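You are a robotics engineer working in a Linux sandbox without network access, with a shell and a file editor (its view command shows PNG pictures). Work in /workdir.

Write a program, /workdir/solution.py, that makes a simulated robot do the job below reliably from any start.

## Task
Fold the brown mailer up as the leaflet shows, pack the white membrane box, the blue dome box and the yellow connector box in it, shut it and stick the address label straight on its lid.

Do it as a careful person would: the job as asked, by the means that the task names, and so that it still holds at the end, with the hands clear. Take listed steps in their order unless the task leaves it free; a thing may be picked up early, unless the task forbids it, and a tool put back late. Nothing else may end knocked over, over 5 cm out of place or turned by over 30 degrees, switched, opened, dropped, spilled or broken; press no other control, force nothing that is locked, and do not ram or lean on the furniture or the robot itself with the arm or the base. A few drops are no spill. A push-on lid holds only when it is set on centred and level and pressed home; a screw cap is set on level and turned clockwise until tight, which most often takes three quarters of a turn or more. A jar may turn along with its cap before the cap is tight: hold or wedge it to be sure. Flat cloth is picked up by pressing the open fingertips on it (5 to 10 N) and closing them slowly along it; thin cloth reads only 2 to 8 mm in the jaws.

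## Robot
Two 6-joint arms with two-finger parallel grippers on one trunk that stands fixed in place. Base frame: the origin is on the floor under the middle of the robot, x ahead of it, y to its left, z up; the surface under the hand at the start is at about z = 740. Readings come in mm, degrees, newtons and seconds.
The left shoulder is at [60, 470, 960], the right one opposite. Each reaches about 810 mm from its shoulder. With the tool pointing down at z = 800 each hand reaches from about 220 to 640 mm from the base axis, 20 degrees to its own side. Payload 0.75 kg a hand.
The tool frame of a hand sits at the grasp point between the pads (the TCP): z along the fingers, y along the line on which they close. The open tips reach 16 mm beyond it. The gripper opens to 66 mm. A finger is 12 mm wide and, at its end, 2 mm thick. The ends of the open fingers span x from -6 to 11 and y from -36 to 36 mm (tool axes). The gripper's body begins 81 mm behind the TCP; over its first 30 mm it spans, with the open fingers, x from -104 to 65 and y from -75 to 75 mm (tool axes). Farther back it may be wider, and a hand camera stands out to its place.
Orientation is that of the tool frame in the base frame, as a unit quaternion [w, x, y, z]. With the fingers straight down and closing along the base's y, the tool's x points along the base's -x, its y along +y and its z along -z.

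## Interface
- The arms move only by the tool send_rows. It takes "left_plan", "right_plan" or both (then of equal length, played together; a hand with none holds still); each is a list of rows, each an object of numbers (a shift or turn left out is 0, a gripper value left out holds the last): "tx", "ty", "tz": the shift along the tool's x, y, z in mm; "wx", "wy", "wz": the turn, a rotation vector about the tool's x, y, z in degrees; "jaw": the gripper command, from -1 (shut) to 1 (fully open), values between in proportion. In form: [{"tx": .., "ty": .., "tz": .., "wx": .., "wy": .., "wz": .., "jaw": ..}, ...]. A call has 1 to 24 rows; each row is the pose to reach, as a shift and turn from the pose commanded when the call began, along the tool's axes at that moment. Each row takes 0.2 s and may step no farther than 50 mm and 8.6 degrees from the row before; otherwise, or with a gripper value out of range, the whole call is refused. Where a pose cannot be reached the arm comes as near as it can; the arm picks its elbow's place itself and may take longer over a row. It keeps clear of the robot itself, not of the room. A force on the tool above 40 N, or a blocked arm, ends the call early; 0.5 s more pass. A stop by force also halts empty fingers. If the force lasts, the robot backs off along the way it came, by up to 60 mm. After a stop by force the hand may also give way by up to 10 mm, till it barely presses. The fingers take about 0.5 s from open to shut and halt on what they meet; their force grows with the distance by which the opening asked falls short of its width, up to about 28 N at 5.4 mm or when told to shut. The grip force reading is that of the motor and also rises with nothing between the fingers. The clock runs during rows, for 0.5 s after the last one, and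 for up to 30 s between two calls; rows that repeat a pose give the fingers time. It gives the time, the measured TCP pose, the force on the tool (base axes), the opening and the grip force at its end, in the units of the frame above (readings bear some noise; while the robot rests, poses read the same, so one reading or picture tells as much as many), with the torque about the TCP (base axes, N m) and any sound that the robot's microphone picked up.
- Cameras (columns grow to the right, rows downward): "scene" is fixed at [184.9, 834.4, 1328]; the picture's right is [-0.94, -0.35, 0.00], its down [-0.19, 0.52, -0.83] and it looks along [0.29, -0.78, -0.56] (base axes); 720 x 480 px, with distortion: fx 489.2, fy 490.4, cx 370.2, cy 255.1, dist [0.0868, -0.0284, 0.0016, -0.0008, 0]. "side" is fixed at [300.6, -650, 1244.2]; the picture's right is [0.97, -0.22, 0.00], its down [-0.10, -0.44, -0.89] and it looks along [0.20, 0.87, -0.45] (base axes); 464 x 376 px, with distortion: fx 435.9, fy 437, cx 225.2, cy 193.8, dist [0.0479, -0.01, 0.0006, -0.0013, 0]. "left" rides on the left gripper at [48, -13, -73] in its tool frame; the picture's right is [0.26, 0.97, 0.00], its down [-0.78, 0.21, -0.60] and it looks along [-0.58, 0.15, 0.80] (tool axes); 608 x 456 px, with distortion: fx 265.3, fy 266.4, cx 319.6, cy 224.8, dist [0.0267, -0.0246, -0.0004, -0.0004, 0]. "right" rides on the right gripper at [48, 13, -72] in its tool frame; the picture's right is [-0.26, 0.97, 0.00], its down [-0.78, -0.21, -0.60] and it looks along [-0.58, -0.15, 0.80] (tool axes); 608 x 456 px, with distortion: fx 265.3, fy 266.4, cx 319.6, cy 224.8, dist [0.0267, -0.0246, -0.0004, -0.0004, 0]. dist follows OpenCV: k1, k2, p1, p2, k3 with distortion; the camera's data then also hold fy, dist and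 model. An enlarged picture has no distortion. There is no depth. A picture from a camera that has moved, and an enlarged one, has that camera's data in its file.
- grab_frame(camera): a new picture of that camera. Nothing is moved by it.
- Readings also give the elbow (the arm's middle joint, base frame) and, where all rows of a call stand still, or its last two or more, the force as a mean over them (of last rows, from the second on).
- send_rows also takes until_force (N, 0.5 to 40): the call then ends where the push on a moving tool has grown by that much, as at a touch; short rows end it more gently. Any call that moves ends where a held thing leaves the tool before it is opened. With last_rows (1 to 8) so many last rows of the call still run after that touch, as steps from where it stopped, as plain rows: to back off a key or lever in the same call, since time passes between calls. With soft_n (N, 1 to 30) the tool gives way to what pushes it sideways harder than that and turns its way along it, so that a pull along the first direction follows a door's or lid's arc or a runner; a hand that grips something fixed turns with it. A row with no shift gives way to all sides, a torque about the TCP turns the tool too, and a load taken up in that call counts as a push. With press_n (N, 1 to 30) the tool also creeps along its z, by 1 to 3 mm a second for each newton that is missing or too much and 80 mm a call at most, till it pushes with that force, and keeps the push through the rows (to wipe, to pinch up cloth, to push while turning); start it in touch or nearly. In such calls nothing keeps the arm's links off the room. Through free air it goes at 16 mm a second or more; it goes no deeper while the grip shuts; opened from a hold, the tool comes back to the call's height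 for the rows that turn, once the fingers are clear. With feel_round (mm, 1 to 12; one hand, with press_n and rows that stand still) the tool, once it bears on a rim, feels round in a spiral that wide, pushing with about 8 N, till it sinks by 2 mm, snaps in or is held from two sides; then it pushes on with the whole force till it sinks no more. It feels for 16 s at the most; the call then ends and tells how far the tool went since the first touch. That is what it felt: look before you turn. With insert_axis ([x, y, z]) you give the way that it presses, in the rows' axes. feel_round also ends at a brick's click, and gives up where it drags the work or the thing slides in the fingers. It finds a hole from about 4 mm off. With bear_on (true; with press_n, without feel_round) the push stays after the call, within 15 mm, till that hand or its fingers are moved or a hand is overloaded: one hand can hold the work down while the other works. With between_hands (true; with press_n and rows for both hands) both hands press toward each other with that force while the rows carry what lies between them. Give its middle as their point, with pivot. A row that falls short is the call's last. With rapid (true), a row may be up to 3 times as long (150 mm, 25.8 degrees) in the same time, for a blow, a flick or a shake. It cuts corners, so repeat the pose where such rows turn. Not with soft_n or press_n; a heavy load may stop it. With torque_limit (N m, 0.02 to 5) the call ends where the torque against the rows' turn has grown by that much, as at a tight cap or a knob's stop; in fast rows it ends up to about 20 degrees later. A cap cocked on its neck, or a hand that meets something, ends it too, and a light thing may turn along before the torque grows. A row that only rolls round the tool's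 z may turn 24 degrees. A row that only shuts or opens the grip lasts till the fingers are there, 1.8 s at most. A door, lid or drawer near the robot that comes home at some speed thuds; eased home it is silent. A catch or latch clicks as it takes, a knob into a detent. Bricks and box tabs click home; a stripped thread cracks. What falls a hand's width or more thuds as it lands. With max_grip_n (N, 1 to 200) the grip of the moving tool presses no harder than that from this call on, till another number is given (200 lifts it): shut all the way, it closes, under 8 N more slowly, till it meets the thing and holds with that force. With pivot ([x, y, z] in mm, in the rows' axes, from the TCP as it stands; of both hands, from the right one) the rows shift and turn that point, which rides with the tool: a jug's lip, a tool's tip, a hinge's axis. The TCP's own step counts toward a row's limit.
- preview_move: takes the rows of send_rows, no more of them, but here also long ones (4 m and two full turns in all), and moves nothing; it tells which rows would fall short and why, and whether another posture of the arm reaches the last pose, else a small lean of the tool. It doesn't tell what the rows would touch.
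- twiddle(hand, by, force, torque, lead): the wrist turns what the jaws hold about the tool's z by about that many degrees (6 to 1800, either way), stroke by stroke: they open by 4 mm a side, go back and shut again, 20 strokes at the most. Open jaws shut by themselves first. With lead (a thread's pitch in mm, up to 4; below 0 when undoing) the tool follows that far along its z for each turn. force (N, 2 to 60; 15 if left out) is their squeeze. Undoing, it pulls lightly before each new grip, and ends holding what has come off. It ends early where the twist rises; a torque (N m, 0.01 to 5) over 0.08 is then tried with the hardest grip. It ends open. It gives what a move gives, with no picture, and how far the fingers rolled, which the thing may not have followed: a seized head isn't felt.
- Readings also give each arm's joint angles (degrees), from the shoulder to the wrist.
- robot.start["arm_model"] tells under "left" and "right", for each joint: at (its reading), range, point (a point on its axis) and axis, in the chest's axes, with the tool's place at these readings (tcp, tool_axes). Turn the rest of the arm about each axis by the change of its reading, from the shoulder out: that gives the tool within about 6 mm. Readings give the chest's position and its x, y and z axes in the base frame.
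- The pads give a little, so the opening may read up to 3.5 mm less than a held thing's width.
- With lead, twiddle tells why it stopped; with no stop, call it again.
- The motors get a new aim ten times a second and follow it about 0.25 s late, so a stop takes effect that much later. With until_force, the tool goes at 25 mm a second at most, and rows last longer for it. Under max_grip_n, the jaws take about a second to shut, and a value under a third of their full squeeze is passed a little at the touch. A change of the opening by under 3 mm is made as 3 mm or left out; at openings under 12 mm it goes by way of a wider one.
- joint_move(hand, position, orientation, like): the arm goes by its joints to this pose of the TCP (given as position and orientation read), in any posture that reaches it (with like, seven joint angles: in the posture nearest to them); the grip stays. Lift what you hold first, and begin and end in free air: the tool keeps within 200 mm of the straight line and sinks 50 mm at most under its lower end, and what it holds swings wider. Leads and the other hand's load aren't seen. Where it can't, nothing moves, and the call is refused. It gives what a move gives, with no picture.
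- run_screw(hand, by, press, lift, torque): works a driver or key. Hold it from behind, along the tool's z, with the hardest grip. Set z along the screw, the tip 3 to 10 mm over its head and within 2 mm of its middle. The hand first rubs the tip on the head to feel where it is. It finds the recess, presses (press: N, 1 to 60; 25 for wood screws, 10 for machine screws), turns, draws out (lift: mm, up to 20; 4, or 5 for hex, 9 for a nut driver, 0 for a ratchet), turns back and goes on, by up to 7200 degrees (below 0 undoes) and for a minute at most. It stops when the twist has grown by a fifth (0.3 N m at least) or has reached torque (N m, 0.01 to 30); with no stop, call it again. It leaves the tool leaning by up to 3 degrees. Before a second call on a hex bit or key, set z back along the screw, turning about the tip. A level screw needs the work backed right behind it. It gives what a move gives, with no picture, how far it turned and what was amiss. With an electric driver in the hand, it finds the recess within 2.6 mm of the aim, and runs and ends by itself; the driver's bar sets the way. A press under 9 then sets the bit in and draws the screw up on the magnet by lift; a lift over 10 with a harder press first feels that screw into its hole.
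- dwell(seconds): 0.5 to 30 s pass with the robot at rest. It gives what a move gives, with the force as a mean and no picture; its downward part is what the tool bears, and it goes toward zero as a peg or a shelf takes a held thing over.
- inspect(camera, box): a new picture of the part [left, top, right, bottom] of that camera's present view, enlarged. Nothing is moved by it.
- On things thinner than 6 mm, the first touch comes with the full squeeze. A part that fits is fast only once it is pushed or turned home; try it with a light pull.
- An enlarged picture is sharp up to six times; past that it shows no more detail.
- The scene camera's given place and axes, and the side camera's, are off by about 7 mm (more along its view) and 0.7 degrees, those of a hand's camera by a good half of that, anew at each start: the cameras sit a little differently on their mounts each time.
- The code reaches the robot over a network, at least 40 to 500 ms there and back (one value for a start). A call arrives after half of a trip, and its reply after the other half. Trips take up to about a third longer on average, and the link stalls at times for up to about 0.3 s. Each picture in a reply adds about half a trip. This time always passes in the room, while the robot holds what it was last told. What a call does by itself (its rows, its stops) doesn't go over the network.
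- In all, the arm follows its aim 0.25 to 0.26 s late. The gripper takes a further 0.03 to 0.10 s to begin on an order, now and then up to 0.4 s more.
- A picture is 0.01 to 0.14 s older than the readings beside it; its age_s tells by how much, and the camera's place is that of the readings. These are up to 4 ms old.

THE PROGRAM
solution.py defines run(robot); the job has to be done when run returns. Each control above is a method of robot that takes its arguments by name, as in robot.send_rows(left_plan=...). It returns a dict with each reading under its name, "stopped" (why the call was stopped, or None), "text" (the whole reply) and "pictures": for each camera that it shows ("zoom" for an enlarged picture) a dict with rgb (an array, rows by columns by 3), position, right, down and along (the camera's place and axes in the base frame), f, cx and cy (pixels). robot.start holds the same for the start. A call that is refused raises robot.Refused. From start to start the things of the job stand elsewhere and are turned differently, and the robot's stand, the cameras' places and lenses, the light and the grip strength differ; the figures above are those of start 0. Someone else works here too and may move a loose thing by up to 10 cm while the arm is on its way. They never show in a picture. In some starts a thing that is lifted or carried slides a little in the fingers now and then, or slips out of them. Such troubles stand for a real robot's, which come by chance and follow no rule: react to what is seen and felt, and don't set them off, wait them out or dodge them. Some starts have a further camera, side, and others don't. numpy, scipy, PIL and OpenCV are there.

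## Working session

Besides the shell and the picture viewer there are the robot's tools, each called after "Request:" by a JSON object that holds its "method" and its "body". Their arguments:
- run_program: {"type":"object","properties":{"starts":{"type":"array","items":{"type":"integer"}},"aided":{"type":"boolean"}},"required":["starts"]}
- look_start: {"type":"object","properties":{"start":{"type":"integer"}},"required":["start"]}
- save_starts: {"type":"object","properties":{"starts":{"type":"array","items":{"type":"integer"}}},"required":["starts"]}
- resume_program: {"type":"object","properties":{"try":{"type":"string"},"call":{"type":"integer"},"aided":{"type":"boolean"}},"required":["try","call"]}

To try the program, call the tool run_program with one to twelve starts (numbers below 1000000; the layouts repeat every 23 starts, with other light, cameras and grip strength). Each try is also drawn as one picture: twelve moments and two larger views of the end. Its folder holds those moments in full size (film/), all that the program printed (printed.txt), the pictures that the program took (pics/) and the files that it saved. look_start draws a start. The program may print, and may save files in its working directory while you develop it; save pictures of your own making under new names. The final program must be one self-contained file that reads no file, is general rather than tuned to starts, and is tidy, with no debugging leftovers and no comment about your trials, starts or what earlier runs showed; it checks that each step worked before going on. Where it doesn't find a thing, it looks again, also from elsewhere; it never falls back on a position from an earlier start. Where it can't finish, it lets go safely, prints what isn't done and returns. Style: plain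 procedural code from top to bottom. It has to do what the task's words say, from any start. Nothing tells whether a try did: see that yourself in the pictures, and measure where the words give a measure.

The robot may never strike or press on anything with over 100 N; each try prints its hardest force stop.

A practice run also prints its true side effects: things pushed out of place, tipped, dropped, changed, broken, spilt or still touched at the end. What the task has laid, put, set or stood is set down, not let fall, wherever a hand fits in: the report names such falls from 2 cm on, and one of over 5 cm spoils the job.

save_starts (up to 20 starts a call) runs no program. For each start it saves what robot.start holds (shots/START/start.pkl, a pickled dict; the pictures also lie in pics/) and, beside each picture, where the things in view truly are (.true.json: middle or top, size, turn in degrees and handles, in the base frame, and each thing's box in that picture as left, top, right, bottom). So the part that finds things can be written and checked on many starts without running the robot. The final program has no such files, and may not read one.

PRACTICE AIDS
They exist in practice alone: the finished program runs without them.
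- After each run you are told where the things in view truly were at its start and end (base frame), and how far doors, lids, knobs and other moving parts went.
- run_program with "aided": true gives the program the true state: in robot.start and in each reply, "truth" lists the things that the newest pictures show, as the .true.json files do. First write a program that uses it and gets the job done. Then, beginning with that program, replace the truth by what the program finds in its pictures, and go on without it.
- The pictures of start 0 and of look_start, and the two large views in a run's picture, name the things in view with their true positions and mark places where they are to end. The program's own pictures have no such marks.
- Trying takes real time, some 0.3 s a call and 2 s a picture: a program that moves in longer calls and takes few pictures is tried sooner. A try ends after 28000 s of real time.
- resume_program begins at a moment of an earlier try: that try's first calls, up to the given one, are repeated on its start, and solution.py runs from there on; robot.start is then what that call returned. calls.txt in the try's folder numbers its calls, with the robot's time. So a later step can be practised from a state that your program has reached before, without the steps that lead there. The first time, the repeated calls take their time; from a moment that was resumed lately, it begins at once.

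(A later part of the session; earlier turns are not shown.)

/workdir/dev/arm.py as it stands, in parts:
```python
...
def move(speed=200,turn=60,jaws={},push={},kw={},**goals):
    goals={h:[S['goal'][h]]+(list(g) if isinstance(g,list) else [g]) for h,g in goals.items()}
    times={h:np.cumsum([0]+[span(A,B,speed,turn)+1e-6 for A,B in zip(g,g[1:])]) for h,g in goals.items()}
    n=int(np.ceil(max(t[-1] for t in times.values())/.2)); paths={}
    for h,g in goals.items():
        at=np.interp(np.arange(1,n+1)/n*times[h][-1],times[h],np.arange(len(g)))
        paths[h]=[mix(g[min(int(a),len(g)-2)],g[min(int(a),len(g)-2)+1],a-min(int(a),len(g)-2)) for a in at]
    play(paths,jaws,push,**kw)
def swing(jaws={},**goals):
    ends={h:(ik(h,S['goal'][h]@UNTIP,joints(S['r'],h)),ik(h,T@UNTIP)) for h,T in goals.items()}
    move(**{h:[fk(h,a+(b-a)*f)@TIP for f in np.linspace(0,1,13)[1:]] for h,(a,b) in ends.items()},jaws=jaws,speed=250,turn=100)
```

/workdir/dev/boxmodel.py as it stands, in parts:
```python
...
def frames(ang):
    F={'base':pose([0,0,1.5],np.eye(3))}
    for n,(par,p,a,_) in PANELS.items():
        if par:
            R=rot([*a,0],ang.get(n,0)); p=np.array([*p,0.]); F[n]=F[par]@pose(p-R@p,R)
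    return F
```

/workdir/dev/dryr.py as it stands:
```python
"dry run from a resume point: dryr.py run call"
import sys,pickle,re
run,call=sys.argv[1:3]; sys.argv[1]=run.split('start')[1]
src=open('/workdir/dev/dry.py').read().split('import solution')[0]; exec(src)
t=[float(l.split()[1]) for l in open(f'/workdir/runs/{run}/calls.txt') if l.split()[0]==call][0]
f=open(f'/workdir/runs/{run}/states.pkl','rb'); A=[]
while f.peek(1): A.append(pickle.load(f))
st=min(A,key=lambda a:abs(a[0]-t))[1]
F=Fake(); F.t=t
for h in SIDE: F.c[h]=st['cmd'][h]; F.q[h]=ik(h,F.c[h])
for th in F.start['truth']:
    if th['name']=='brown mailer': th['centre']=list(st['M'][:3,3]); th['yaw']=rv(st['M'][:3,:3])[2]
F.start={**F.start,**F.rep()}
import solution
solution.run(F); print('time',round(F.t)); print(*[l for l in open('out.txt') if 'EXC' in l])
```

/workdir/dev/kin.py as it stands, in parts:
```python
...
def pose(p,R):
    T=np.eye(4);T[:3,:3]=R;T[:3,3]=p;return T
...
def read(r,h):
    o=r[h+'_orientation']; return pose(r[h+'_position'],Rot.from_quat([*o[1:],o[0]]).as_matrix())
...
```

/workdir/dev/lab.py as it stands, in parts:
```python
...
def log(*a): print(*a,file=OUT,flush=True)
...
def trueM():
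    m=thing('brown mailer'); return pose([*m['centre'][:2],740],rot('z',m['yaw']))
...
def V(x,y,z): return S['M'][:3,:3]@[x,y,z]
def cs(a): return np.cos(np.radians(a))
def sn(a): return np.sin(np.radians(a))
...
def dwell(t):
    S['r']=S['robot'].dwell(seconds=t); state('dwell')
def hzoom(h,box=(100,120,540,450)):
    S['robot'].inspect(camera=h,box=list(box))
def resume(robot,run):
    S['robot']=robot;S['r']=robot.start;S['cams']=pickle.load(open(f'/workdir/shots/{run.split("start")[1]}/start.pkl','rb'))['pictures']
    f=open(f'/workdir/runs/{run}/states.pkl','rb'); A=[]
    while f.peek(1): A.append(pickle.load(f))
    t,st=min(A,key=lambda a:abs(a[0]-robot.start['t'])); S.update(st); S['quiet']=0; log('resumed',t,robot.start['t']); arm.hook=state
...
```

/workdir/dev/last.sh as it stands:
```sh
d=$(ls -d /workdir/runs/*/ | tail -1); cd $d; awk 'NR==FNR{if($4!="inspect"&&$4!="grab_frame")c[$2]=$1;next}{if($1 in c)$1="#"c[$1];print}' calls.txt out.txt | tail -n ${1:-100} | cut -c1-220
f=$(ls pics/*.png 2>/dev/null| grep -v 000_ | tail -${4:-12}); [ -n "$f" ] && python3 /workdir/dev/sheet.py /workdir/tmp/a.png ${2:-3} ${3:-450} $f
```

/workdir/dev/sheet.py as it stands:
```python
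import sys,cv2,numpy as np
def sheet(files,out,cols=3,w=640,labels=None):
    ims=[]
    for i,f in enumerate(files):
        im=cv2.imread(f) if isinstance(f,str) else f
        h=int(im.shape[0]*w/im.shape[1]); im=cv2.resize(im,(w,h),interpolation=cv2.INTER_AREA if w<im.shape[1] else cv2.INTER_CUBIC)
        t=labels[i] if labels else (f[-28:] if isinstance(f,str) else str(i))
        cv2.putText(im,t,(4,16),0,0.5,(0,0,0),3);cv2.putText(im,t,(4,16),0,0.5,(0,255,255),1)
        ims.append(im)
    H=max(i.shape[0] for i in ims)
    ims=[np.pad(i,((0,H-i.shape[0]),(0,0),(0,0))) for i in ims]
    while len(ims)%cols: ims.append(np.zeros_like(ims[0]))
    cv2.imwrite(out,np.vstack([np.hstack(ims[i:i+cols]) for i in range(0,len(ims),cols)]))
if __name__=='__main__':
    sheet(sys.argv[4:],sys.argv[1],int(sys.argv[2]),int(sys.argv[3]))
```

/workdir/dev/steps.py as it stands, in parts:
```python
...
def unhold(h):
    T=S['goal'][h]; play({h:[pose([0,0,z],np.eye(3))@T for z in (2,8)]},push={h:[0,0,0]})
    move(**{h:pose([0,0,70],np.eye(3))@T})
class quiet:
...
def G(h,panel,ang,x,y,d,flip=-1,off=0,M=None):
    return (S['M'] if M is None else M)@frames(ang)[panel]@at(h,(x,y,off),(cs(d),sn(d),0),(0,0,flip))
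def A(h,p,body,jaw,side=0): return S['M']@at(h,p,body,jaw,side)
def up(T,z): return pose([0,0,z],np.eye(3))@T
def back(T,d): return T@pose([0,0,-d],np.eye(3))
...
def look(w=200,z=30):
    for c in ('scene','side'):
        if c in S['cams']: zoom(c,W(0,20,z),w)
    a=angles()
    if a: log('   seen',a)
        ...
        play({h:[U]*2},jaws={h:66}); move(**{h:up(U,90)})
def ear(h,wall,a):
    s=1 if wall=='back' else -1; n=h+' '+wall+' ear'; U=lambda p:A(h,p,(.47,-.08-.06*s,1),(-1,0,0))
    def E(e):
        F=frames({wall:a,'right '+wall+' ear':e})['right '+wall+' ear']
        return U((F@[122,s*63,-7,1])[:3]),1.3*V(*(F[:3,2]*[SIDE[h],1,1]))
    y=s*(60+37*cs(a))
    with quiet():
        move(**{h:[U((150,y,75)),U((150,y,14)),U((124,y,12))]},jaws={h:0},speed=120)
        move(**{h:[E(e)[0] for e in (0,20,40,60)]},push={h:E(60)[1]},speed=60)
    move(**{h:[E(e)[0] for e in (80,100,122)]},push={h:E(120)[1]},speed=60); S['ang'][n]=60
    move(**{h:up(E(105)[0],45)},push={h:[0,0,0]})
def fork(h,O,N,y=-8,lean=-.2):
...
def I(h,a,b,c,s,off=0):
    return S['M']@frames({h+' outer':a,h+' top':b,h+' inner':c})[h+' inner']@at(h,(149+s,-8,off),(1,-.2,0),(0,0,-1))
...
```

Request:
{"method": "resume_program", "body": {"try": "030_start12", "call": 120, "aided": true}}

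```text
start 12: the program ran to its end; ended at 202 s after 38 calls; force stops 0; side effects: pk box is still touched; pk box right roll is still touched; pk box right inner is still touched; picture: runs/039_start12/film.png
truly, at the start (base frame, mm): brown mailer middle [395.0, 18.0, 741.0], turned -88.0 degrees; white membrane box middle [310.0, 208.0, 748.0], turned -102.0 degrees; brown mailer inside top [399.0, 18.0, 743.0], turned -88.0 degrees; blue dome box middle [494.0, 276.0, 748.0], turned -14.0 degrees; yellow connector box middle [623.0, 177.0, 748.0], turned -95.0 degrees; address label middle [299.0, -358.0, 815.0], turned -80.0 degrees; brown mailer right front ear middle [328.0, -95.0, 741.0], turned to -0.0 degrees (shut 90.0, open 0.0); brown mailer right outer wall middle [400.0, -100.0, 741.0], turned to -0.0 degrees (shut 90.0, open 0.0); brown mailer right wall top middle [401.0, -128.0, 741.0], turned to 0.0 degrees (shut 90.0, open 0.0); brown mailer right inner wall middle [402.0, -155.0, 741.0], turned to 0.0 degrees (shut 90.0, open 0.0); brown mailer front wall middle [322.0, 15.0, 741.0], turned to 0.0 degrees (shut 90.0, open 0.0); brown mailer right back ear middle [471.0, -90.0, 741.0], turned to 0.0 degrees (shut 90.0, open 0.0); brown mailer back wall middle [468.0, 21.0, 741.0], turned to -0.0 degrees (shut 90.0, open 0.0); brown mailer left inner wall middle [388.0, 191.0, 741.0], turned to 0.0 degrees (shut 90.0, open 0.0); brown mailer left wall top middle [389.0, 164.0, 741.0], turned to 0.0 degrees (shut 90.0, open 0.0); brown mailer right lid wing middle [544.0, -76.0, 741.0], turned to 0.0 degrees (shut 90.0, open 0.0)
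truly, at the end (base frame, mm): brown mailer middle [360.0, 23.0, 742.0], turned -89.0 degrees; white membrane box middle [329.0, 422.0, 748.0], turned -180.0 degrees; brown mailer inside top [364.0, 23.0, 743.0], turned -89.0 degrees; blue dome box middle [515.0, 199.0, 748.0], turned -10.0 degrees; yellow connector box middle [623.0, 177.0, 748.0], turned -95.0 degrees; address label middle [299.0, -358.0, 815.0], turned -80.0 degrees; brown mailer right inner wall middle [362.0, -70.0, 821.0], turned to 6.7 degrees (shut 90.0, open 0.0); brown mailer right wall top middle [362.0, -76.0, 794.0], turned to 12.4 degrees (shut 90.0, open 0.0); brown mailer right front ear middle [321.0, -69.0, 772.0], turned to 85.4 degrees (shut 90.0, open 0.0); brown mailer right outer wall middle [362.0, -73.0, 767.0], turned to 82.8 degrees (shut 90.0, open 0.0); brown mailer left front ear middle [315.0, 123.0, 770.0], turned to 59.6 degrees (shut 90.0, open 0.0); brown mailer left outer wall middle [358.0, 141.0, 742.0], turned to 0.6 degrees (shut 90.0, open 0.0); brown mailer left back ear middle [406.0, 125.0, 771.0], turned to 59.5 degrees (shut 90.0, open 0.0); brown mailer right back ear middle [408.0, -68.0, 773.0], turned to 84.7 degrees (shut 90.0, open 0.0); brown mailer front wall middle [300.0, 22.0, 763.0], turned to 61.3 degrees (shut 90.0, open 0.0); brown mailer back wall middle [423.0, 24.0, 762.0], turned to 53.7 degrees (shut 90.0, open 0.0)
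truly, parts that move: brown mailer right front ear turns from 90 (shut) to 0 (open) degrees: -0 at the start, -0 to 127.4 on the way, 85.4 at the end; brown mailer right outer wall turns from 90 (shut) to 0 (open) degrees: -0 at the start, -0.1 to 89.3 on the way, 82.8 at the end; brown mailer right wall top turns from 90 (shut) to 0 (open) degrees: 0 at the start, -2.7 to 84 on the way, 12.4 at the end; brown mailer right inner wall turns from 90 (shut) to 0 (open) degrees: 0 at the start, 0 to 74.2 on the way, 6.7 at the end; brown mailer front wall turns from 90 (shut) to 0 (open) degrees: 0 at the start, 0 to 80.1 on the way, 61.3 at the end; brown mailer right back ear turns from 90 (shut) to 0 (open) degrees: 0 at the start, 0 to 117.7 on the way, 84.7 at the end; brown mailer back wall turns from 90 (shut) to 0 (open) degrees: -0 at the start, -0 to 70 on the way, 53.7 at the end; brown mailer left inner wall turns from 90 (shut) to 0 (open) degrees: 0 at the start, 0 to 19.5 on the way, 19.4 at the end
```

```bash
cd /workdir; bash dev/last.sh 100 2 500
```

```text
resumed 151.5 151.5
#121 8 l-177,20,113 e2,-1,0 w40/0 F-1 r110,-1,108 e0,-1,-2 w0/16 F-3
#124 9 r44,-8,2 e-0,0,-1 w0/16 F18 360,27,741,-89,0
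#127 10 l-78,28,30 e1,-0,1 w0/9 F1 bw=57 lbe=121
#128 10 l-88,27,73 e-0,-0,-2 w0/9 F-2 bw=55 lbe=60
#131 10 l-77,-28,26 e2,-3,-1 w0/9 F1 362,24,741,-89,0 fw=65 lfe=121
#132 10 l-88,-24,70 e0,-1,-2 w0/8 F-2 fw=63 lfe=60
#138 12 l-45,-9,3 e-0,0,-0 w0/8 F20 361,23,741,-89,0 rlw=-0
#141 13 r79,31,30 e0,1,0 w0/15 F2 bw=57 rbe=118
#142 13 r89,29,74 e1,0,-2 w0/16 F-2 bw=56 rbe=58
#145 13 r77,-30,28 e-2,-3,-0 w0/16 F1 rfe=127
#146 13 r89,-26,73 e1,-1,-1 w0/16 F-1 rfe=64
#147 14 r170,-9,95 e2,-0,-2 w0/16 F-2
#149 15 r149,-7,14 e-2,1,3 w2/20 F7 riw=74 rwt=6
#150 15 r97,-8,69 e-1,-0,-0 w2/20 F1 bw=54 fw=61 rbe=86 rfe=87 riw=4 row=85 rwt=-3
#153 15 r98,-8,45 e0,-0,-3 w3/5 F0 rbe=83 rfe=84 riw=10 row=80 rwt=1
#154 15 r130,-9,32 e-1,-1,-1 w3/20 F-0 360,23,741,-89,0 rbe=58 rfe=63 row=38 rwt=56
#155 15 r138,-9,11 e-2,-1,1 w3/20 F5 rfe=68 riw=19 row=10 rwt=84
#156 15 r97,-9,52 e-1,-1,-1 w2/20 F-6 360,23,742,-89,0 rbe=84 rfe=85 riw=7 row=82 rwt=13
```

```bash
cd /workdir; cat > solution.py <<'E'
import sys
sys.path.insert(0,'/workdir/dev')
from steps import *
@safe
def run(robot):
    resume(robot,'039_start12'); h='right'; g='left'; ang=S['ang']; S['M']=trueM(); ang.update(front=61,back=54)
    move(right=I(h,85,5,0,-4),push={h:V(-1.5,0,-6)})
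    B=lambda z:A(g,(87,0,z),(cs(28),0,sn(28)),(0,-1,0))
    with quiet(): unhold(g); swing(left=B(100),jaws={g:66})
    move(left=B(55),jaws={g:66},kw={'max_grip_n':200})
    move(left=B(48),speed=20,push={g:[0,0,-4]}); look(130)
    for z,w in ((47,54),(44,42),(41,32),(37,22)): move(left=B(z),jaws={g:w},speed=8,push={g:[0,0,-14]})
    ang.update(front=90,back=90); look(130); hzoom(g,(0,0,608,456)); S['M']=trueM()
    move(right=I(h,75,15,0,2,5),jaws={h:24},push={h:[0,0,0]},speed=40); move(right=I(h,60,40,0,60,5)); look(130)
E
python3 dev/dryr.py 039_start12 156
```

```text
line | [12] | left cam-left inner 6
line | [12] | left cam-left inner 5
time 214
```

Request:
{"method": "resume_program", "body": {"try": "039_start12", "call": 156, "aided": true}}

```text
start 12: the program ran to its end; ended at 215 s after 19 calls; force stops 0; side effects: pk box left front ear is still touched; pk box left back ear is still touched; picture: runs/040_start12/film.png
truly, at the start (base frame, mm): brown mailer middle [395.0, 18.0, 741.0], turned -88.0 degrees; white membrane box middle [310.0, 208.0, 748.0], turned -102.0 degrees; brown mailer inside top [399.0, 18.0, 743.0], turned -88.0 degrees; blue dome box middle [494.0, 276.0, 748.0], turned -14.0 degrees; yellow connector box middle [623.0, 177.0, 748.0], turned -95.0 degrees; address label middle [299.0, -358.0, 815.0], turned -80.0 degrees; brown mailer right front ear middle [328.0, -95.0, 741.0], turned to -0.0 degrees (shut 90.0, open 0.0); brown mailer right outer wall middle [400.0, -100.0, 741.0], turned to -0.0 degrees (shut 90.0, open 0.0); brown mailer right wall top middle [401.0, -128.0, 741.0], turned to 0.0 degrees (shut 90.0, open 0.0); brown mailer right inner wall middle [402.0, -155.0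, 741.0], turned to 0.0 degrees (shut 90.0, open 0.0); brown mailer front wall middle [322.0, 15.0, 741.0], turned to 0.0 degrees (shut 90.0, open 0.0); brown mailer right back ear middle [471.0, -90.0, 741.0], turned to 0.0 degrees (shut 90.0, open 0.0); brown mailer back wall middle [468.0, 21.0, 741.0], turned to -0.0 degrees (shut 90.0, open 0.0); brown mailer left inner wall middle [388.0, 191.0, 741.0], turned to 0.0 degrees (shut 90.0, open 0.0); brown mailer left wall top middle [389.0, 164.0, 741.0], turned to 0.0 degrees (shut 90.0, open 0.0); brown mailer right lid wing middle [544.0, -76.0, 741.0], turned to 0.0 degrees (shut 90.0, open 0.0)
truly, at the end (base frame, mm): brown mailer middle [355.0, 49.0, 741.0], turned -89.0 degrees; white membrane box middle [329.0, 422.0, 748.0], turned -180.0 degrees; brown mailer inside top [359.0, 49.0, 743.0], turned -89.0 degrees; blue dome box middle [515.0, 199.0, 748.0], turned -10.0 degrees; yellow connector box middle [623.0, 177.0, 748.0], turned -95.0 degrees; address label middle [299.0, -358.0, 815.0], turned -80.0 degrees; brown mailer left outer wall middle [352.0, 167.0, 742.0], turned to 0.4 degrees (shut 90.0, open 0.0); brown mailer left back ear middle [407.0, 158.0, 766.0], turned to 29.9 degrees (shut 90.0, open 0.0); brown mailer left front ear middle [304.0, 155.0, 767.0], turned to 35.4 degrees (shut 90.0, open 0.0); brown mailer left wall top middle [352.0, 195.0, 742.0], turned to -0.4 degrees (shut 90.0, open 0.0); brown mailer right inner wall middle [358.0, -81.0, 803.0], turned to 24.4 degrees (shut 90.0, open 0.0); brown mailer left inner wall middle [351.0, 221.0, 748.0], turned to 15.9 degrees (shut 90.0, open 0.0); brown mailer right wall top middle [358.0, -83.0, 777.0], turned to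 32.7 degrees (shut 90.0, open 0.0); brown mailer right front ear middle [314.0, -51.0, 771.0], turned to 63.1 degrees (shut 90.0, open 0.0); brown mailer back wall middle [419.0, 50.0, 761.0], turned to 52.9 degrees (shut 90.0, open 0.0); brown mailer front wall middle [295.0, 48.0, 763.0], turned to 61.9 degrees (shut 90.0, open 0.0)
truly, parts that move: brown mailer right front ear turns from 90 (shut) to 0 (open) degrees: -0 at the start, -0 to 127.4 on the way, 63.1 at the end; brown mailer right outer wall turns from 90 (shut) to 0 (open) degrees: -0 at the start, -0.1 to 89.3 on the way, 53.6 at the end; brown mailer right wall top turns from 90 (shut) to 0 (open) degrees: 0 at the start, -2.7 to 84 on the way, 32.7 at the end; brown mailer right inner wall turns from 90 (shut) to 0 (open) degrees: 0 at the start, 0 to 74.2 on the way, 24.4 at the end; brown mailer front wall turns from 90 (shut) to 0 (open) degrees: 0 at the start, 0 to 80.1 on the way, 61.9 at the end; brown mailer right back ear turns from 90 (shut) to 0 (open) degrees: 0 at the start, 0 to 117.7 on the way, 63.5 at the end; brown mailer back wall turns from 90 (shut) to 0 (open) degrees: -0 at the start, -0 to 70 on the way, 52.9 at the end; brown mailer left inner wall turns from 90 (shut) to 0 (open) degrees: 0 at the start, 0 to 19.5 on the way, 15.9 at the end
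```

```bash
cd /workdir; bash dev/last.sh 100 3 450
```

```text
resumed 201.3 201.3
#157 7 r98,-8,52 e0,-0,-1 w2/20 F3 360,23,741,-89,0 rwt=6
#161 10 l-88,1,55 e-1,1,0 w66/0 F1 355,46,745,-89,2 low=1 rbe=63 rfe=67 row=53 rwt=31
#162 11 l-90,-1,42 e-3,-1,-6 w66/0 F3 lbe=58
#165 12 l-94,3,34 e-7,3,-13 w54/0 F1 lbe=40 lfe=46
#166 12 l-99,2,23 e-12,2,-21 w42/0 F8 lbe=23 lfe=30 rfe=72
#167 12 l-98,-2,20 e-11,-2,-21 w32/0 F3 lbe=29 lfe=32 rfe=69
#168 12 l-98,-3,14 e-11,-3,-23 w22/0 F2 lbe=32 lfe=36 liw=16
#172 14 r103,-7,57 e2,1,-0 w24/0 F1 355,49,742,-89,0 lbe=30 rfe=68 riw=24 rwt=34
#173 14 r99,-9,109 e-2,-1,-0 w24/0 F0 355,49,741,-89,0 bw=53 rfe=63
```

```bash
cd /workdir; cat > solution.py <<'E'
import sys
sys.path.insert(0,'/workdir/dev')
from steps import *
@safe
def run(robot):
    resume(robot,'039_start12'); h='right'; g='left'; ang=S['ang']; S['M']=trueM(); ang.update(front=61,back=54)
    move(right=I(h,106,-8,0,-4),push={h:V(-3,0,0)},speed=50)
    move(right=[I(h,80,10,0,-4),I(h,55,25,0,-4)],push={h:[0,0,0]},speed=80); ang.update({'right outer':55,'right top':25})
    move(right=I(h,55,25,0,2,6),jaws={h:30},speed=20); move(right=I(h,55,25,0,70,6))
    B=lambda z:A(g,(87,0,z),(cs(29),0,sn(29)),(0,-1,0))
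    with quiet(): unhold(g); swing(left=B(100),jaws={g:66})
    S['M']=trueM()
    move(left=B(55),jaws={g:66},kw={'max_grip_n':200})
    move(left=B(48),speed=20,push={g:[0,0,-3]}); look(130)
    for z,w,f in ((48,54,5),(46,42,7),(42,32,9),(38,22,14)): move(left=B(z),jaws={g:w},speed=6,push={g:[0,0,-f]})
    ang.update(front=90,back=90); look(130); hzoom(g,(0,0,608,456)); S['M']=trueM()
E
python3 dev/dryr.py 039_start12 156
```

```text
line | [15] | left cam-left inner 6
time 216
```

Request:
{"method": "resume_program", "body": {"try": "039_start12", "call": 156, "aided": true}}

```text
start 12: the program ran to its end; ended at 217 s after 18 calls; force stops 0; side effects: none; picture: runs/041_start12/film.png
truly, at the start (base frame, mm): brown mailer middle [395.0, 18.0, 741.0], turned -88.0 degrees; white membrane box middle [310.0, 208.0, 748.0], turned -102.0 degrees; brown mailer inside top [399.0, 18.0, 743.0], turned -88.0 degrees; blue dome box middle [494.0, 276.0, 748.0], turned -14.0 degrees; yellow connector box middle [623.0, 177.0, 748.0], turned -95.0 degrees; address label middle [299.0, -358.0, 815.0], turned -80.0 degrees; brown mailer right front ear middle [328.0, -95.0, 741.0], turned to -0.0 degrees (shut 90.0, open 0.0); brown mailer right outer wall middle [400.0, -100.0, 741.0], turned to -0.0 degrees (shut 90.0, open 0.0); brown mailer right wall top middle [401.0, -128.0, 741.0], turned to 0.0 degrees (shut 90.0, open 0.0); brown mailer right inner wall middle [402.0, -155.0, 741.0], turned to 0.0 degrees (shut 90.0, open 0.0); brown mailer front wall middle [322.0, 15.0, 741.0], turned to 0.0 degrees (shut 90.0, open 0.0); brown mailer right back ear middle [471.0, -90.0, 741.0], turned to 0.0 degrees (shut 90.0, open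 0.0); brown mailer back wall middle [468.0, 21.0, 741.0], turned to -0.0 degrees (shut 90.0, open 0.0); brown mailer left inner wall middle [388.0, 191.0, 741.0], turned to 0.0 degrees (shut 90.0, open 0.0); brown mailer left wall top middle [389.0, 164.0, 741.0], turned to 0.0 degrees (shut 90.0, open 0.0); brown mailer right lid wing middle [544.0, -76.0, 741.0], turned to 0.0 degrees (shut 90.0, open 0.0)
truly, at the end (base frame, mm): brown mailer middle [391.0, 0.0, 741.0], turned -70.0 degrees; white membrane box middle [329.0, 422.0, 748.0], turned -180.0 degrees; brown mailer inside top [395.0, 1.0, 743.0], turned -70.0 degrees; blue dome box middle [515.0, 199.0, 748.0], turned -10.0 degrees; yellow connector box middle [623.0, 177.0, 748.0], turned -95.0 degrees; address label middle [299.0, -358.0, 815.0], turned -80.0 degrees; brown mailer left wall top middle [342.0, 137.0, 742.0], turned to 0.2 degrees (shut 90.0, open 0.0); brown mailer left outer wall middle [352.0, 111.0, 742.0], turned to 0.5 degrees (shut 90.0, open 0.0); brown mailer left inner wall middle [334.0, 161.0, 750.0], turned to 19.4 degrees (shut 90.0, open 0.0); brown mailer left back ear middle [400.0, 114.0, 769.0], turned to 43.8 degrees (shut 90.0, open 0.0); brown mailer left front ear middle [317.0, 80.0, 770.0], turned to 58.6 degrees (shut 90.0, open 0.0); brown mailer left lid wing middle [448.0, 125.0, 826.0], turned to -1.4 degrees (shut 90.0, open 0.0); brown mailer right front ear middle [384.0, -108.0, 771.0], turned to 64.8 degrees (shut 90.0, open 0.0); brown mailer right inner wall middle [438.0, -132.0, 802.0], turned to 18.1 degrees (shut 90.0, open 0.0); brown mailer right wall top middle [436.0, -125.0, 776.0], turned to 17.9 degrees (shut 90.0, open 0.0); brown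 mailer back wall middle [448.0, 20.0, 763.0], turned to 61.3 degrees (shut 90.0, open 0.0)
truly, parts that move: brown mailer right front ear turns from 90 (shut) to 0 (open) degrees: -0 at the start, -0 to 123.7 on the way, 64.8 at the end; brown mailer right outer wall turns from 90 (shut) to 0 (open) degrees: -0 at the start, -0 to 104.1 on the way, 40.9 at the end; brown mailer right wall top turns from 90 (shut) to 0 (open) degrees: 0 at the start, -7.4 to 24.2 on the way, 17.9 at the end; brown mailer right inner wall turns from 90 (shut) to 0 (open) degrees: 0 at the start, 0 to 18.1 on the way, 18.1 at the end; brown mailer front wall turns from 90 (shut) to 0 (open) degrees: 0 at the start, 0 to 61.3 on the way, 59.3 at the end; brown mailer right back ear turns from 90 (shut) to 0 (open) degrees: 0 at the start, 0 to 113.7 on the way, 60.1 at the end; brown mailer back wall turns from 90 (shut) to 0 (open) degrees: -0 at the start, -0 to 67.9 on the way, 61.3 at the end; brown mailer left inner wall turns from 90 (shut) to 0 (open) degrees: 0 at the start, 0 to 19.4 on the way, 19.4 at the end
```

```bash
cd /workdir; bash dev/last.sh 100 3 450
```

```text
resumed 201.3 201.3
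#157 7 r78,-9,50 e-1,-1,-1 w2/20 F1 360,23,741,-89,0 rbe=114 rfe=124 riw=4 row=104 rwt=-7
#158 8 r121,-8,42 e-0,0,-2 w2/20 F-4 bw=52 fw=59 rbe=62 rfe=65 riw=6 row=52 rwt=24
#159 9 r118,-7,51 e1,1,-1 w30/0 F-3 rbe=60 riw=18 row=50 rwt=18
#160 9 r128,-7,119 e-0,1,1 w30/0 F-2
#164 13 l-87,-1,54 e-0,-1,-1 w66/0 F2 360,25,741,-89,0 llw=-2
#165 14 l-88,2,48 e-1,2,-0 w66/0 F7 360,24,741,-89,0 lbe=57
   seen lfe=59
#168 15 l-89,3,46 e-2,3,-2 w54/0 F9 359,23,742,-89,0 lbe=55 row=48
#169 15 l-91,2,39 e-4,2,-7 w42/0 F6 385,8,744,-74,2 bw=68 lbe=32 low=2
#170 15 l-93,1,30 e-6,1,-12 w32/0 F6 389,2,756,-70,9 lbe=23 low=9 row=41
#171 15 l-97,-2,15 e-10,-2,-23 w21/0 F2 391,0,741,-70,0 bw=61 lbe=44 low=0
```

```bash
cd /workdir; cat runs/028_start12/solution.py; cat runs/028_start12/out.txt | cut -c1-160; echo; cat runs/030_start12/solution.py;  cat runs/030_start12/out.txt | cut -c1-160
```

```text
import sys
sys.path.insert(0,'/workdir/dev')
from steps import *
@safe
def run(robot):
    resume(robot,'027_start12'); h='right'
    F=lambda a,M=None,u=3:G(h,'front',{'front':a},40+u*.27,-48.5-u,-75,M=M)
    def rest(a):
        move(right=F(a),jaws={h:50},push={h:[0,0,0]}); dwell(1); S['M']=trueM()
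        with quiet(): move(right=F(a)); move(right=F(a),jaws={h:0},push={h:[0,0,-3]})
    rest(80)
    S['M']=pose([345,0,740],rot('z',-90)); move(right=F(136),turn=40)
    S['M']=pose([400,0,740],rot('z',-85)); move(right=F(92),turn=40)
    rest(92)
    for a in (80,70,60,50): move(right=F(a),turn=40)
    look()
    move(right=F(80),turn=40)
    rest(80)
resumed 102.9 102.9
9  r44,-45,5 e3,4,1 w50/0 F1 372,21,742,-80,0 fw=63
9 dwell r43,-46,5 e2,3,0 w50/0 F3  
12  r39,-38,4 e-1,7,1 w2/20 F6 349,4,742,-88,0 fw=132
13  r38,-52,6 e-3,-3,1 w2/20 F3 394,5,741,-84,0 fw=92 lfe=0
9  r42,-47,5 e1,1,0 w50/0 F-1 394,5,742,-84,0 fw=69
9 dwell r42,-47,5 e1,1,0 w50/0 F-2  
15  r43,-49,3 e2,-0,-1 w2/20 F1 392,3,741,-84,0 fw=80
15  r43,-51,3 e2,-0,-1 w2/20 F3  fw=70
15  r43,-51,3 e2,-0,-1 w2/20 F2 393,3,742,-84,0 fw=61
15  r42,-51,2 e1,1,-1 w2/20 F8  fw=51
16 look r42,-51,2 e1,1,-1 w2/20 F8  
17  r42,-46,3 e1,3,-1 w2/20 F5 395,4,742,-83,0 fw=79
9  r44,-42,5 e3,7,1 w50/0 F1  fw=69
9 dwell r44,-43,5 e3,6,0 w50/0 F-1  

import sys
sys.path.insert(0,'/workdir/dev')
from steps import *
@safe
def run(robot):
    resume(robot,'029_start12'); h='right'; ang=S['ang']={'front':69,'left inner':20,'right inner':20}
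    M=S['M']
    def K(a,w,e=4,x=62,z=0):
        return up(M@frames({'back':a})['back']@at('left',(x,148,-1.5),(cs(20)*cs(e),sn(20)*cs(e),sn(e)),(0,0,-1),w/2),z)
    N=lambda a,f=2:V(0,-f*sn(a),f*cs(a))
    B=lambda z:A(h,(0,3,z),(.25,-.3,1),(0,-1,0))
    move(right=[B(80),B(25)],jaws={h:0})
    move(right=B(3),left=K(25,56),push={h:[0,0,-6],'left':N(25)},speed=20); S['goal'][h]=tip(h)
    move(right=tip(h),push={h:[0,0,-15]})
    for a in (45,60): ang['back']=a+6; move(left=[K(a-10,20),K(a,12)],jaws={'left':12},turn=25,push={'left':N(a)})
    move(left=K(60,3,0),jaws={'left':0},speed=8); ang['back']=50
    move(left=K(50,3,0),push={'left':[0,0,0]})
    move(right=B(10),push={h:[0,0,0]},speed=20); move(right=B(70))
    M=S['M']=pose([365,30,740],rot('z',-90)); move(left=K(50,3,0))
    press(h,A(h,(132,-10,3),(.62,0,1),(0,-1,0)))
    for a in (70,90,105,118,130): ang['back']=a+6; move(left=K(a,3,0),turn=25,push={'left':N(a)})
    look(260); ang['back']=70
    move(left=[K(a,3,0) for a in (115,100,85,70)],turn=50,push={'left':[0,0,0]})
    move(left=K(70,3,0),jaws={'left':40}); move(left=back(K(70,3,0),80)); unhold(h); look(200)
resumed 123.0 123.0
12  r1,2,25 e1,-1,0 w0/16 F0  
13  r0,3,4 e0,-0,1 w0/15 F10 l-63,138,39 e-1,-1,-4 w56/1 F-6 367,29,743,-74,1 bw=17 l=8
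14  r2,2,3 e2,-1,-1 w0/16 F15 366,28,741,-74,0 bw=19
15  l-62,117,68 e0,-3,-2 w13/1 F-6  bw=40
15  l-62,98,83 e-0,-1,-3 w13/1 F-4  bw=54
16  l-61,96,86 e1,-4,-1 w2/14 F0  bw=58 l=3
17  l-61,110,75 e1,-3,-2 w2/14 F2  bw=47
18  r0,1,7 e0,-2,-3 w0/16 F-2 365,29,743,-74,2 bw=42 l=5
18  r0,0,69 e0,-3,-1 w0/16 F-3  
19  l-62,111,76 e0,-2,-1 w2/14 F2 362,27,745,-89,3 bw=39
20  r130,-10,5 e0,0,-0 w0/15 F26 361,28,743,-89,1 bw=43
21  l-61,81,91 e1,-3,-4 w2/14 F-5 361,28,742,-89,0 bw=63 l=7 rwt=1
21  l-61,47,98 e1,-1,-3 w2/14 F-2  rlw=1
21  l-61,21,96 e1,-1,-1 w2/14 F0 361,28,741,-89,0 
21  l-60,-3,88 e2,-4,-1 w2/14 F5  
21  l-60,-21,75 e2,-5,-2 w2/14 F8  l=4
22 look l-60,-21,75 e2,-5,-2 w2/14 F8  
23  l-60,81,93 e2,-3,-2 w2/14 F1 361,28,743,-89,1 bw=65
24  l-62,102,88 e0,1,-0 w40/0 F2 361,28,742,-89,0 bw=61 l=1
24  l-138,112,110 e-1,1,-4 w40/0 F-3  
24  r130,-11,10 e1,-1,-3 w0/16 F-2 360,27,742,-89,0 
24  r130,-9,72 e0,1,-2 w0/16 F-2  
24 look r130,-9,72 e0,1,-2 w0/16 F-2  
```

```bash
cd /workdir; cat > solution.py <<'E'
import sys
sys.path.insert(0,'/workdir/dev')
from steps import *
@safe
def run(robot):
    resume(robot,'028_start12'); h='right'
    F=lambda a,M=None,u=3:G(h,'front',{'front':a},40+u*.27,-48.5-u,-75,M=M)
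    def rest(a,t=1):
        with quiet(): move(right=F(a),turn=40)
        move(right=F(a),jaws={h:50},push={h:[0,0,0]}); dwell(t); S['M']=trueM()
        with quiet(): move(right=F(a)); move(right=F(a),jaws={h:0},push={h:[0,0,-3]})
    S['M']=pose([335,-10,740],rot('z',-90)); move(right=F(140),turn=40); dwell(30); rest(82)
    for k in range(3):
        with quiet(): move(right=F(60),turn=80)
        move(right=F(140),turn=80)
    rest(82)
    move(right=F(152),turn=40); dwell(3); rest(82,15)
E
python3 dev/dryr.py 028_start12 87
```

```text
line | [12] | right rail-back -6 | right joint-[ 43.0  61.0  65.0  44.0  86.0 -56.0] 18
line | [15] | right joint-[ 40.0  86.0  13.0  43.0 111.0 -43.0] -32
line | [16, 9] | right joint-[ 42.0  65.0  49.0  33.0  87.0 -56.0] 11
line | [17] | right rail-table -20 | right joint-[ 39.0  89.0  13.0  51.0 118.0 -39.0] -38
line | [17, 9] | right rail-table -8 | right joint-[ 39.0  87.0  13.0  46.0 114.0 -42.0] -34
time 190
```

```bash
cd /workdir; sed -i 's/\[335,-10,740\]/[335,-40,740]/; s/move(right=F(152),turn=40); dwell(3); rest(82,15)/rest(82,15)/' solution.py; python3 dev/dryr.py 028_start12 87
```

```text
line | [12] | right rail-back -6 | right joint-[ 41.0  58.0  72.0  43.0  84.0 -60.0] 25
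line | [15] | right joint-[ 40.0  86.0  13.0  43.0 111.0 -43.0] -32
line | [16, 9] | right joint-[ 42.0  65.0  49.0  33.0  87.0 -56.0] 11
time 183
```

Request:
{"method": "resume_program", "body": {"try": "028_start12", "call": 87, "aided": true}}

```text
start 12: the program ran to its end; ended at 152 s after 8 calls; force stops 0; side effects: pk box front is still touched; picture: runs/042_start12/film.png
truly, at the start (base frame, mm): brown mailer middle [395.0, 18.0, 741.0], turned -88.0 degrees; white membrane box middle [310.0, 208.0, 748.0], turned -102.0 degrees; brown mailer inside top [399.0, 18.0, 743.0], turned -88.0 degrees; blue dome box middle [494.0, 276.0, 748.0], turned -14.0 degrees; yellow connector box middle [623.0, 177.0, 748.0], turned -95.0 degrees; address label middle [299.0, -358.0, 815.0], turned -80.0 degrees; brown mailer right front ear middle [328.0, -95.0, 741.0], turned to -0.0 degrees (shut 90.0, open 0.0); brown mailer right outer wall middle [400.0, -100.0, 741.0], turned to -0.0 degrees (shut 90.0, open 0.0); brown mailer right wall top middle [401.0, -128.0, 741.0], turned to 0.0 degrees (shut 90.0, open 0.0); brown mailer right inner wall middle [402.0, -155.0, 741.0], turned to 0.0 degrees (shut 90.0, open 0.0); brown mailer front wall middle [322.0, 15.0, 741.0], turned to 0.0 degrees (shut 90.0, open 0.0); brown mailer right back ear middle [471.0, -90.0, 741.0], turned to 0.0 degrees (shut 90.0, open 0.0); brown mailer back wall middle [468.0, 21.0, 741.0], turned to -0.0 degrees (shut 90.0, open 0.0); brown mailer left inner wall middle [388.0, 191.0, 741.0], turned to 0.0 degrees (shut 90.0, open 0.0); brown mailer left wall top middle [389.0, 164.0, 741.0], turned to 0.0 degrees (shut 90.0, open 0.0); brown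 mailer right lid wing middle [544.0, -76.0, 741.0], turned to 0.0 degrees (shut 90.0, open 0.0)
truly, at the end (base frame, mm): brown mailer middle [339.0, -42.0, 744.0], turned -91.0 degrees; white membrane box middle [329.0, 422.0, 748.0], turned -180.0 degrees; brown mailer inside top [343.0, -43.0, 745.0], turned -91.0 degrees; blue dome box middle [494.0, 276.0, 748.0], turned -14.0 degrees; yellow connector box middle [623.0, 177.0, 748.0], turned -95.0 degrees; address label middle [299.0, -358.0, 815.0], turned -80.0 degrees; brown mailer front wall middle [281.0, -41.0, 767.0], turned to 66.3 degrees (shut 90.0, open 0.0); brown mailer right front ear middle [279.0, -152.0, 765.0], turned to -1.1 degrees (shut 90.0, open 0.0); brown mailer right outer wall middle [337.0, -160.0, 743.0], turned to 0.2 degrees (shut 90.0, open 0.0); brown mailer right wall top middle [336.0, -188.0, 743.0], turned to 0.8 degrees (shut 90.0, open 0.0); brown mailer back wall middle [413.0, -44.0, 743.0], turned to -0.0 degrees (shut 90.0, open 0.0); brown mailer right inner wall middle [335.0, -214.0, 752.0], turned to 20.0 degrees (shut 90.0, open 0.0); brown mailer right back ear middle [408.0, -155.0, 743.0], turned to 0.5 degrees (shut 90.0, open 0.0); brown mailer left front ear middle [284.0, 69.0, 766.0], turned to -1.1 degrees (shut 90.0, open 0.0); brown mailer left outer wall middle [342.0, 76.0, 745.0], turned to 0.1 degrees (shut 90.0, open 0.0); eight keycap middle [424.0, 556.0, 753.0], turned -90.0 degrees
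truly, parts that move: brown mailer right front ear turns from 90 (shut) to 0 (open) degrees: -0 at the start, -3.8 to 0.4 on the way, -1.1 at the end; brown mailer right outer wall turns from 90 (shut) to 0 (open) degrees: -0 at the start, -0.3 to 0.6 on the way, 0.2 at the end; brown mailer right wall top turns from 90 (shut) to 0 (open) degrees: 0 at the start, 0 to 1.6 on the way, 0.8 at the end; brown mailer right inner wall turns from 90 (shut) to 0 (open) degrees: 0 at the start, 0 to 49.3 on the way, 20 at the end; brown mailer front wall turns from 90 (shut) to 0 (open) degrees: 0 at the start, 0 to 136.3 on the way, 66.3 at the end; brown mailer right back ear turns from 90 (shut) to 0 (open) degrees: 0 at the start, 0 to 0.6 on the way, 0.5 at the end; brown mailer back wall turns from 90 (shut) to 0 (open) degrees: -0 at the start, -0 to 0.4 on the way, -0 at the end; brown mailer left inner wall turns from 90 (shut) to 0 (open) degrees: 0 at the start, 0 to 49.5 on the way, 19.5 at the end
```

```bash
cd /workdir; bash dev/last.sh 100 3 450
```

```text
resumed 111.4 111.4
#88 12 r39,-38,3 e-1,7,1 w2/20 F5 339,-36,742,-89,0 fw=135 lfe=-1
#89 12 dwell r39,-39,3 e-2,6,1 w2/20 F7 339,-36,741,-89,0 lfe=-4 rfe=-4
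#91 10 r42,-48,5 e1,0,1 w50/0 F1 335,-40,742,-90,0 fw=81 lfe=-1 rfe=-1
#92 10 dwell r42,-49,5 e2,0,0 w50/0 F2
#95 14 r43,-45,5 e2,6,2 w2/20 F2 339,-42,744,-91,1 fw=66 right hand out of reach, approached as far as the arm can: row 2 (row 2: the arm would meet the robot's body; short by 8.0 mm and 6.0 degrees)
EXC  RuntimeError('stop')
```

```bash
cd /workdir; cat > solution.py <<'E'
import sys
sys.path.insert(0,'/workdir/dev')
from steps import *
@safe
def run(robot):
    resume(robot,'042_start12'); h='right'
    F=lambda a,M=None,u=3:G(h,'front',{'front':a},40+u*.27,-48.5-u,-75,M=M)
    a=82
    for k in range(3):
        S['M']=trueM()
        with quiet(): move(right=F(a)); move(right=F(a),jaws={h:0},push={h:[0,0,-3]})
        S['M']=pose([338,-42,740],rot('z',-90)); move(right=F(140),turn=40); dwell(30); a=88+3*k
        with quiet(): move(right=F(a),turn=40); move(right=F(a),jaws={h:50},push={h:[0,0,0]})
        dwell(1); log([t['now'] for t in S['r']['truth'] if 'front wall' in t['name']])
    dwell(25); log([t['now'] for t in S['r']['truth'] if 'front wall' in t['name']])
E
```

```text
(no output)
```

Request:
{"method": "resume_program", "body": {"try": "042_start12", "call": 92, "aided": true}}

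```text
start 12: the program ran to its end; ended at 291 s after 22 calls; force stops 0; side effects: none; picture: runs/043_start12/film.png
truly, at the start (base frame, mm): brown mailer middle [395.0, 18.0, 741.0], turned -88.0 degrees; white membrane box middle [310.0, 208.0, 748.0], turned -102.0 degrees; brown mailer inside top [399.0, 18.0, 743.0], turned -88.0 degrees; blue dome box middle [494.0, 276.0, 748.0], turned -14.0 degrees; yellow connector box middle [623.0, 177.0, 748.0], turned -95.0 degrees; address label middle [299.0, -358.0, 815.0], turned -80.0 degrees; brown mailer right front ear middle [328.0, -95.0, 741.0], turned to -0.0 degrees (shut 90.0, open 0.0); brown mailer right outer wall middle [400.0, -100.0, 741.0], turned to -0.0 degrees (shut 90.0, open 0.0); brown mailer right wall top middle [401.0, -128.0, 741.0], turned to 0.0 degrees (shut 90.0, open 0.0); brown mailer right inner wall middle [402.0, -155.0, 741.0], turned to 0.0 degrees (shut 90.0, open 0.0); brown mailer front wall middle [322.0, 15.0, 741.0], turned to 0.0 degrees (shut 90.0, open 0.0); brown mailer right back ear middle [471.0, -90.0, 741.0], turned to 0.0 degrees (shut 90.0, open 0.0); brown mailer back wall middle [468.0, 21.0, 741.0], turned to -0.0 degrees (shut 90.0, open 0.0); brown mailer left inner wall middle [388.0, 191.0, 741.0], turned to 0.0 degrees (shut 90.0, open 0.0); brown mailer left wall top middle [389.0, 164.0, 741.0], turned to 0.0 degrees (shut 90.0, open 0.0); brown mailer right lid wing middle [544.0, -76.0, 741.0], turned to 0.0 degrees (shut 90.0, open 0.0)
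truly, at the end (base frame, mm): brown mailer middle [341.0, -42.0, 742.0], turned -89.0 degrees; white membrane box middle [329.0, 422.0, 748.0], turned -180.0 degrees; brown mailer inside top [345.0, -42.0, 743.0], turned -89.0 degrees; blue dome box middle [494.0, 276.0, 748.0], turned -14.0 degrees; yellow connector box middle [623.0, 177.0, 748.0], turned -95.0 degrees; address label middle [299.0, -358.0, 815.0], turned -80.0 degrees; brown mailer front wall middle [289.0, -43.0, 765.0], turned to 81.2 degrees (shut 90.0, open 0.0); brown mailer right front ear middle [290.0, -154.0, 764.0], turned to -1.0 degrees (shut 90.0, open 0.0); brown mailer right outer wall middle [343.0, -160.0, 742.0], turned to 0.1 degrees (shut 90.0, open 0.0); brown mailer back wall middle [414.0, -41.0, 742.0], turned to 0.0 degrees (shut 90.0, open 0.0); brown mailer right inner wall middle [343.0, -214.0, 750.0], turned to 20.0 degrees (shut 90.0, open 0.0); brown mailer right back ear middle [414.0, -152.0, 742.0], turned to 0.5 degrees (shut 90.0, open 0.0); brown mailer left front ear middle [287.0, 68.0, 764.0], turned to -1.0 degrees (shut 90.0, open 0.0); brown mailer left outer wall middle [340.0, 76.0, 742.0], turned to 0.1 degrees (shut 90.0, open 0.0); eight keycap middle [424.0, 556.0, 753.0], turned -90.0 degrees; brown mailer left wall top middle [339.0, 104.0, 742.0], turned to 0.2 degrees (shut 90.0, open 0.0)
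truly, parts that move: brown mailer right front ear turns from 90 (shut) to 0 (open) degrees: -0 at the start, -3.8 to -0 on the way, -1 at the end; brown mailer right outer wall turns from 90 (shut) to 0 (open) degrees: -0 at the start, -0 to 0.1 on the way, 0.1 at the end; brown mailer right wall top turns from 90 (shut) to 0 (open) degrees: 0 at the start, 0 to 0.8 on the way, 0.7 at the end; brown mailer right inner wall turns from 90 (shut) to 0 (open) degrees: 0 at the start, 0 to 20.1 on the way, 20 at the end; brown mailer front wall turns from 90 (shut) to 0 (open) degrees: 0 at the start, 0 to 136.3 on the way, 81.2 at the end; brown mailer right back ear turns from 90 (shut) to 0 (open) degrees: 0 at the start, 0 to 0.5 on the way, 0.5 at the end; brown mailer back wall turns from 90 (shut) to 0 (open) degrees: -0 at the start, -0 to 0.2 on the way, 0 at the end; brown mailer left inner wall turns from 90 (shut) to 0 (open) degrees: 0 at the start, 0 to 0 on the way, 0 at the end
```

```bash
cd /workdir; bash dev/last.sh 100 3 450
```

```text
resumed 149.0 149.0
#95 12 r36,-47,3 e-4,-2,1 w2/20 F9 336,-38,742,-91,0 fw=133
#96 12 dwell r36,-46,3 e-5,-0,1 w2/20 F9 337,-37,741,-91,0
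#99 14 dwell r43,-49,4 e2,0,-1 w50/0 F-2 337,-42,742,-90,0 fw=81
[81.2]
#102 12 r38,-47,3 e-3,-1,1 w2/20 F7 336,-38,741,-90,0 fw=134
#103 12 dwell r37,-45,3 e-4,0,1 w2/20 F8 337,-37,742,-90,0
#106 14 dwell r41,-48,5 e0,1,1 w50/0 F-1 336,-40,741,-90,0 fw=81
[81.2]
#109 12 r38,-48,3 e-3,-2,1 w2/20 F7 335,-41,742,-90,0 fw=134
#110 12 dwell r37,-46,4 e-3,-1,1 w2/21 F9 336,-40,742,-91,0
#113 14 dwell r41,-50,5 e0,-1,1 w50/0 F-1 341,-42,742,-89,0 fw=81
[81.2]
#114 15 dwell r40,-49,7 e-0,-1,3 w50/0 F-0
[81.2]
```

```bash
cd /workdir; sed -n 106,116p runs/030_start12/calls.txt
```

```text
106 136.2 s send_rows
107 137.4 s send_rows
108 138.2 s send_rows
109 139.7 s send_rows
110 141.3 s send_rows
111 142.6 s send_rows
112 143.8 s send_rows
113 145.0 s send_rows
114 145.1 s inspect
115 145.2 s inspect
116 147.2 s send_rows
```

```bash
cd /workdir; python3 - <<'E'
s=open('dev/steps.py').read()
s=s.replace("def ear(h,wall,a):","def ear(h,wall,a,t=0):")
s=s.replace("for e in (80,100,122)]},push={h:E(120)[1]},speed=60); S['ang'][n]=60\n    move(**{h:up(E(105)[0],45)},push={h:[0,0,0]})","for e in (80,100,120,136)]},push={h:E(130)[1]},speed=60); S['ang'][n]=75\n    if t: dwell(t)\n    move(**{h:[E(115)[0],up(E(100)[0],45)]},push={h:[0,0,0]})")
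open('dev/steps.py','w').write(s)
E
cat > solution.py <<'E'
import sys
sys.path.insert(0,'/workdir/dev')
from steps import *
@safe
def run(robot):
    resume(robot,'030_start12'); h='right'; g='left'; ang=S['ang']; M=S['M']
    def K(a,w,e=4,x=62,z=0):
        return up(M@frames({'back':min(a,137),'lid':max(0,a-137)})['lid']@at('left',(x,148,-1.5),(cs(20)*cs(e),sn(20)*cs(e),sn(e)),(0,0,-1),w/2),z)
    N=lambda a,f=2:V(0,-f*sn(a),f*cs(a))
    ang['back']=137; move(left=K(144,3,0),turn=25,push={g:N(137,4)}); look(260); dwell(8); ang['back']=80
    move(left=[K(a,3,0) for a in (125,110,95,82)],turn=50,push={g:[0,0,0]})
    move(left=K(82,30,0),jaws={g:30}); move(left=back(K(82,30,0),80)); look(200)
E
python3 dev/dryr.py 030_start12 113
```

```text
line | [10] | left rail-table 6
line | [11] | left d405-left inner 6
time 158
```

```bash
cd /workdir; sed -i 's/K(144,3,0)/K(144,3,-3)/' solution.py; python3 dev/dryr.py 030_start12 113
```

```text
line | [11] | left d405-left inner 8
time 158
```

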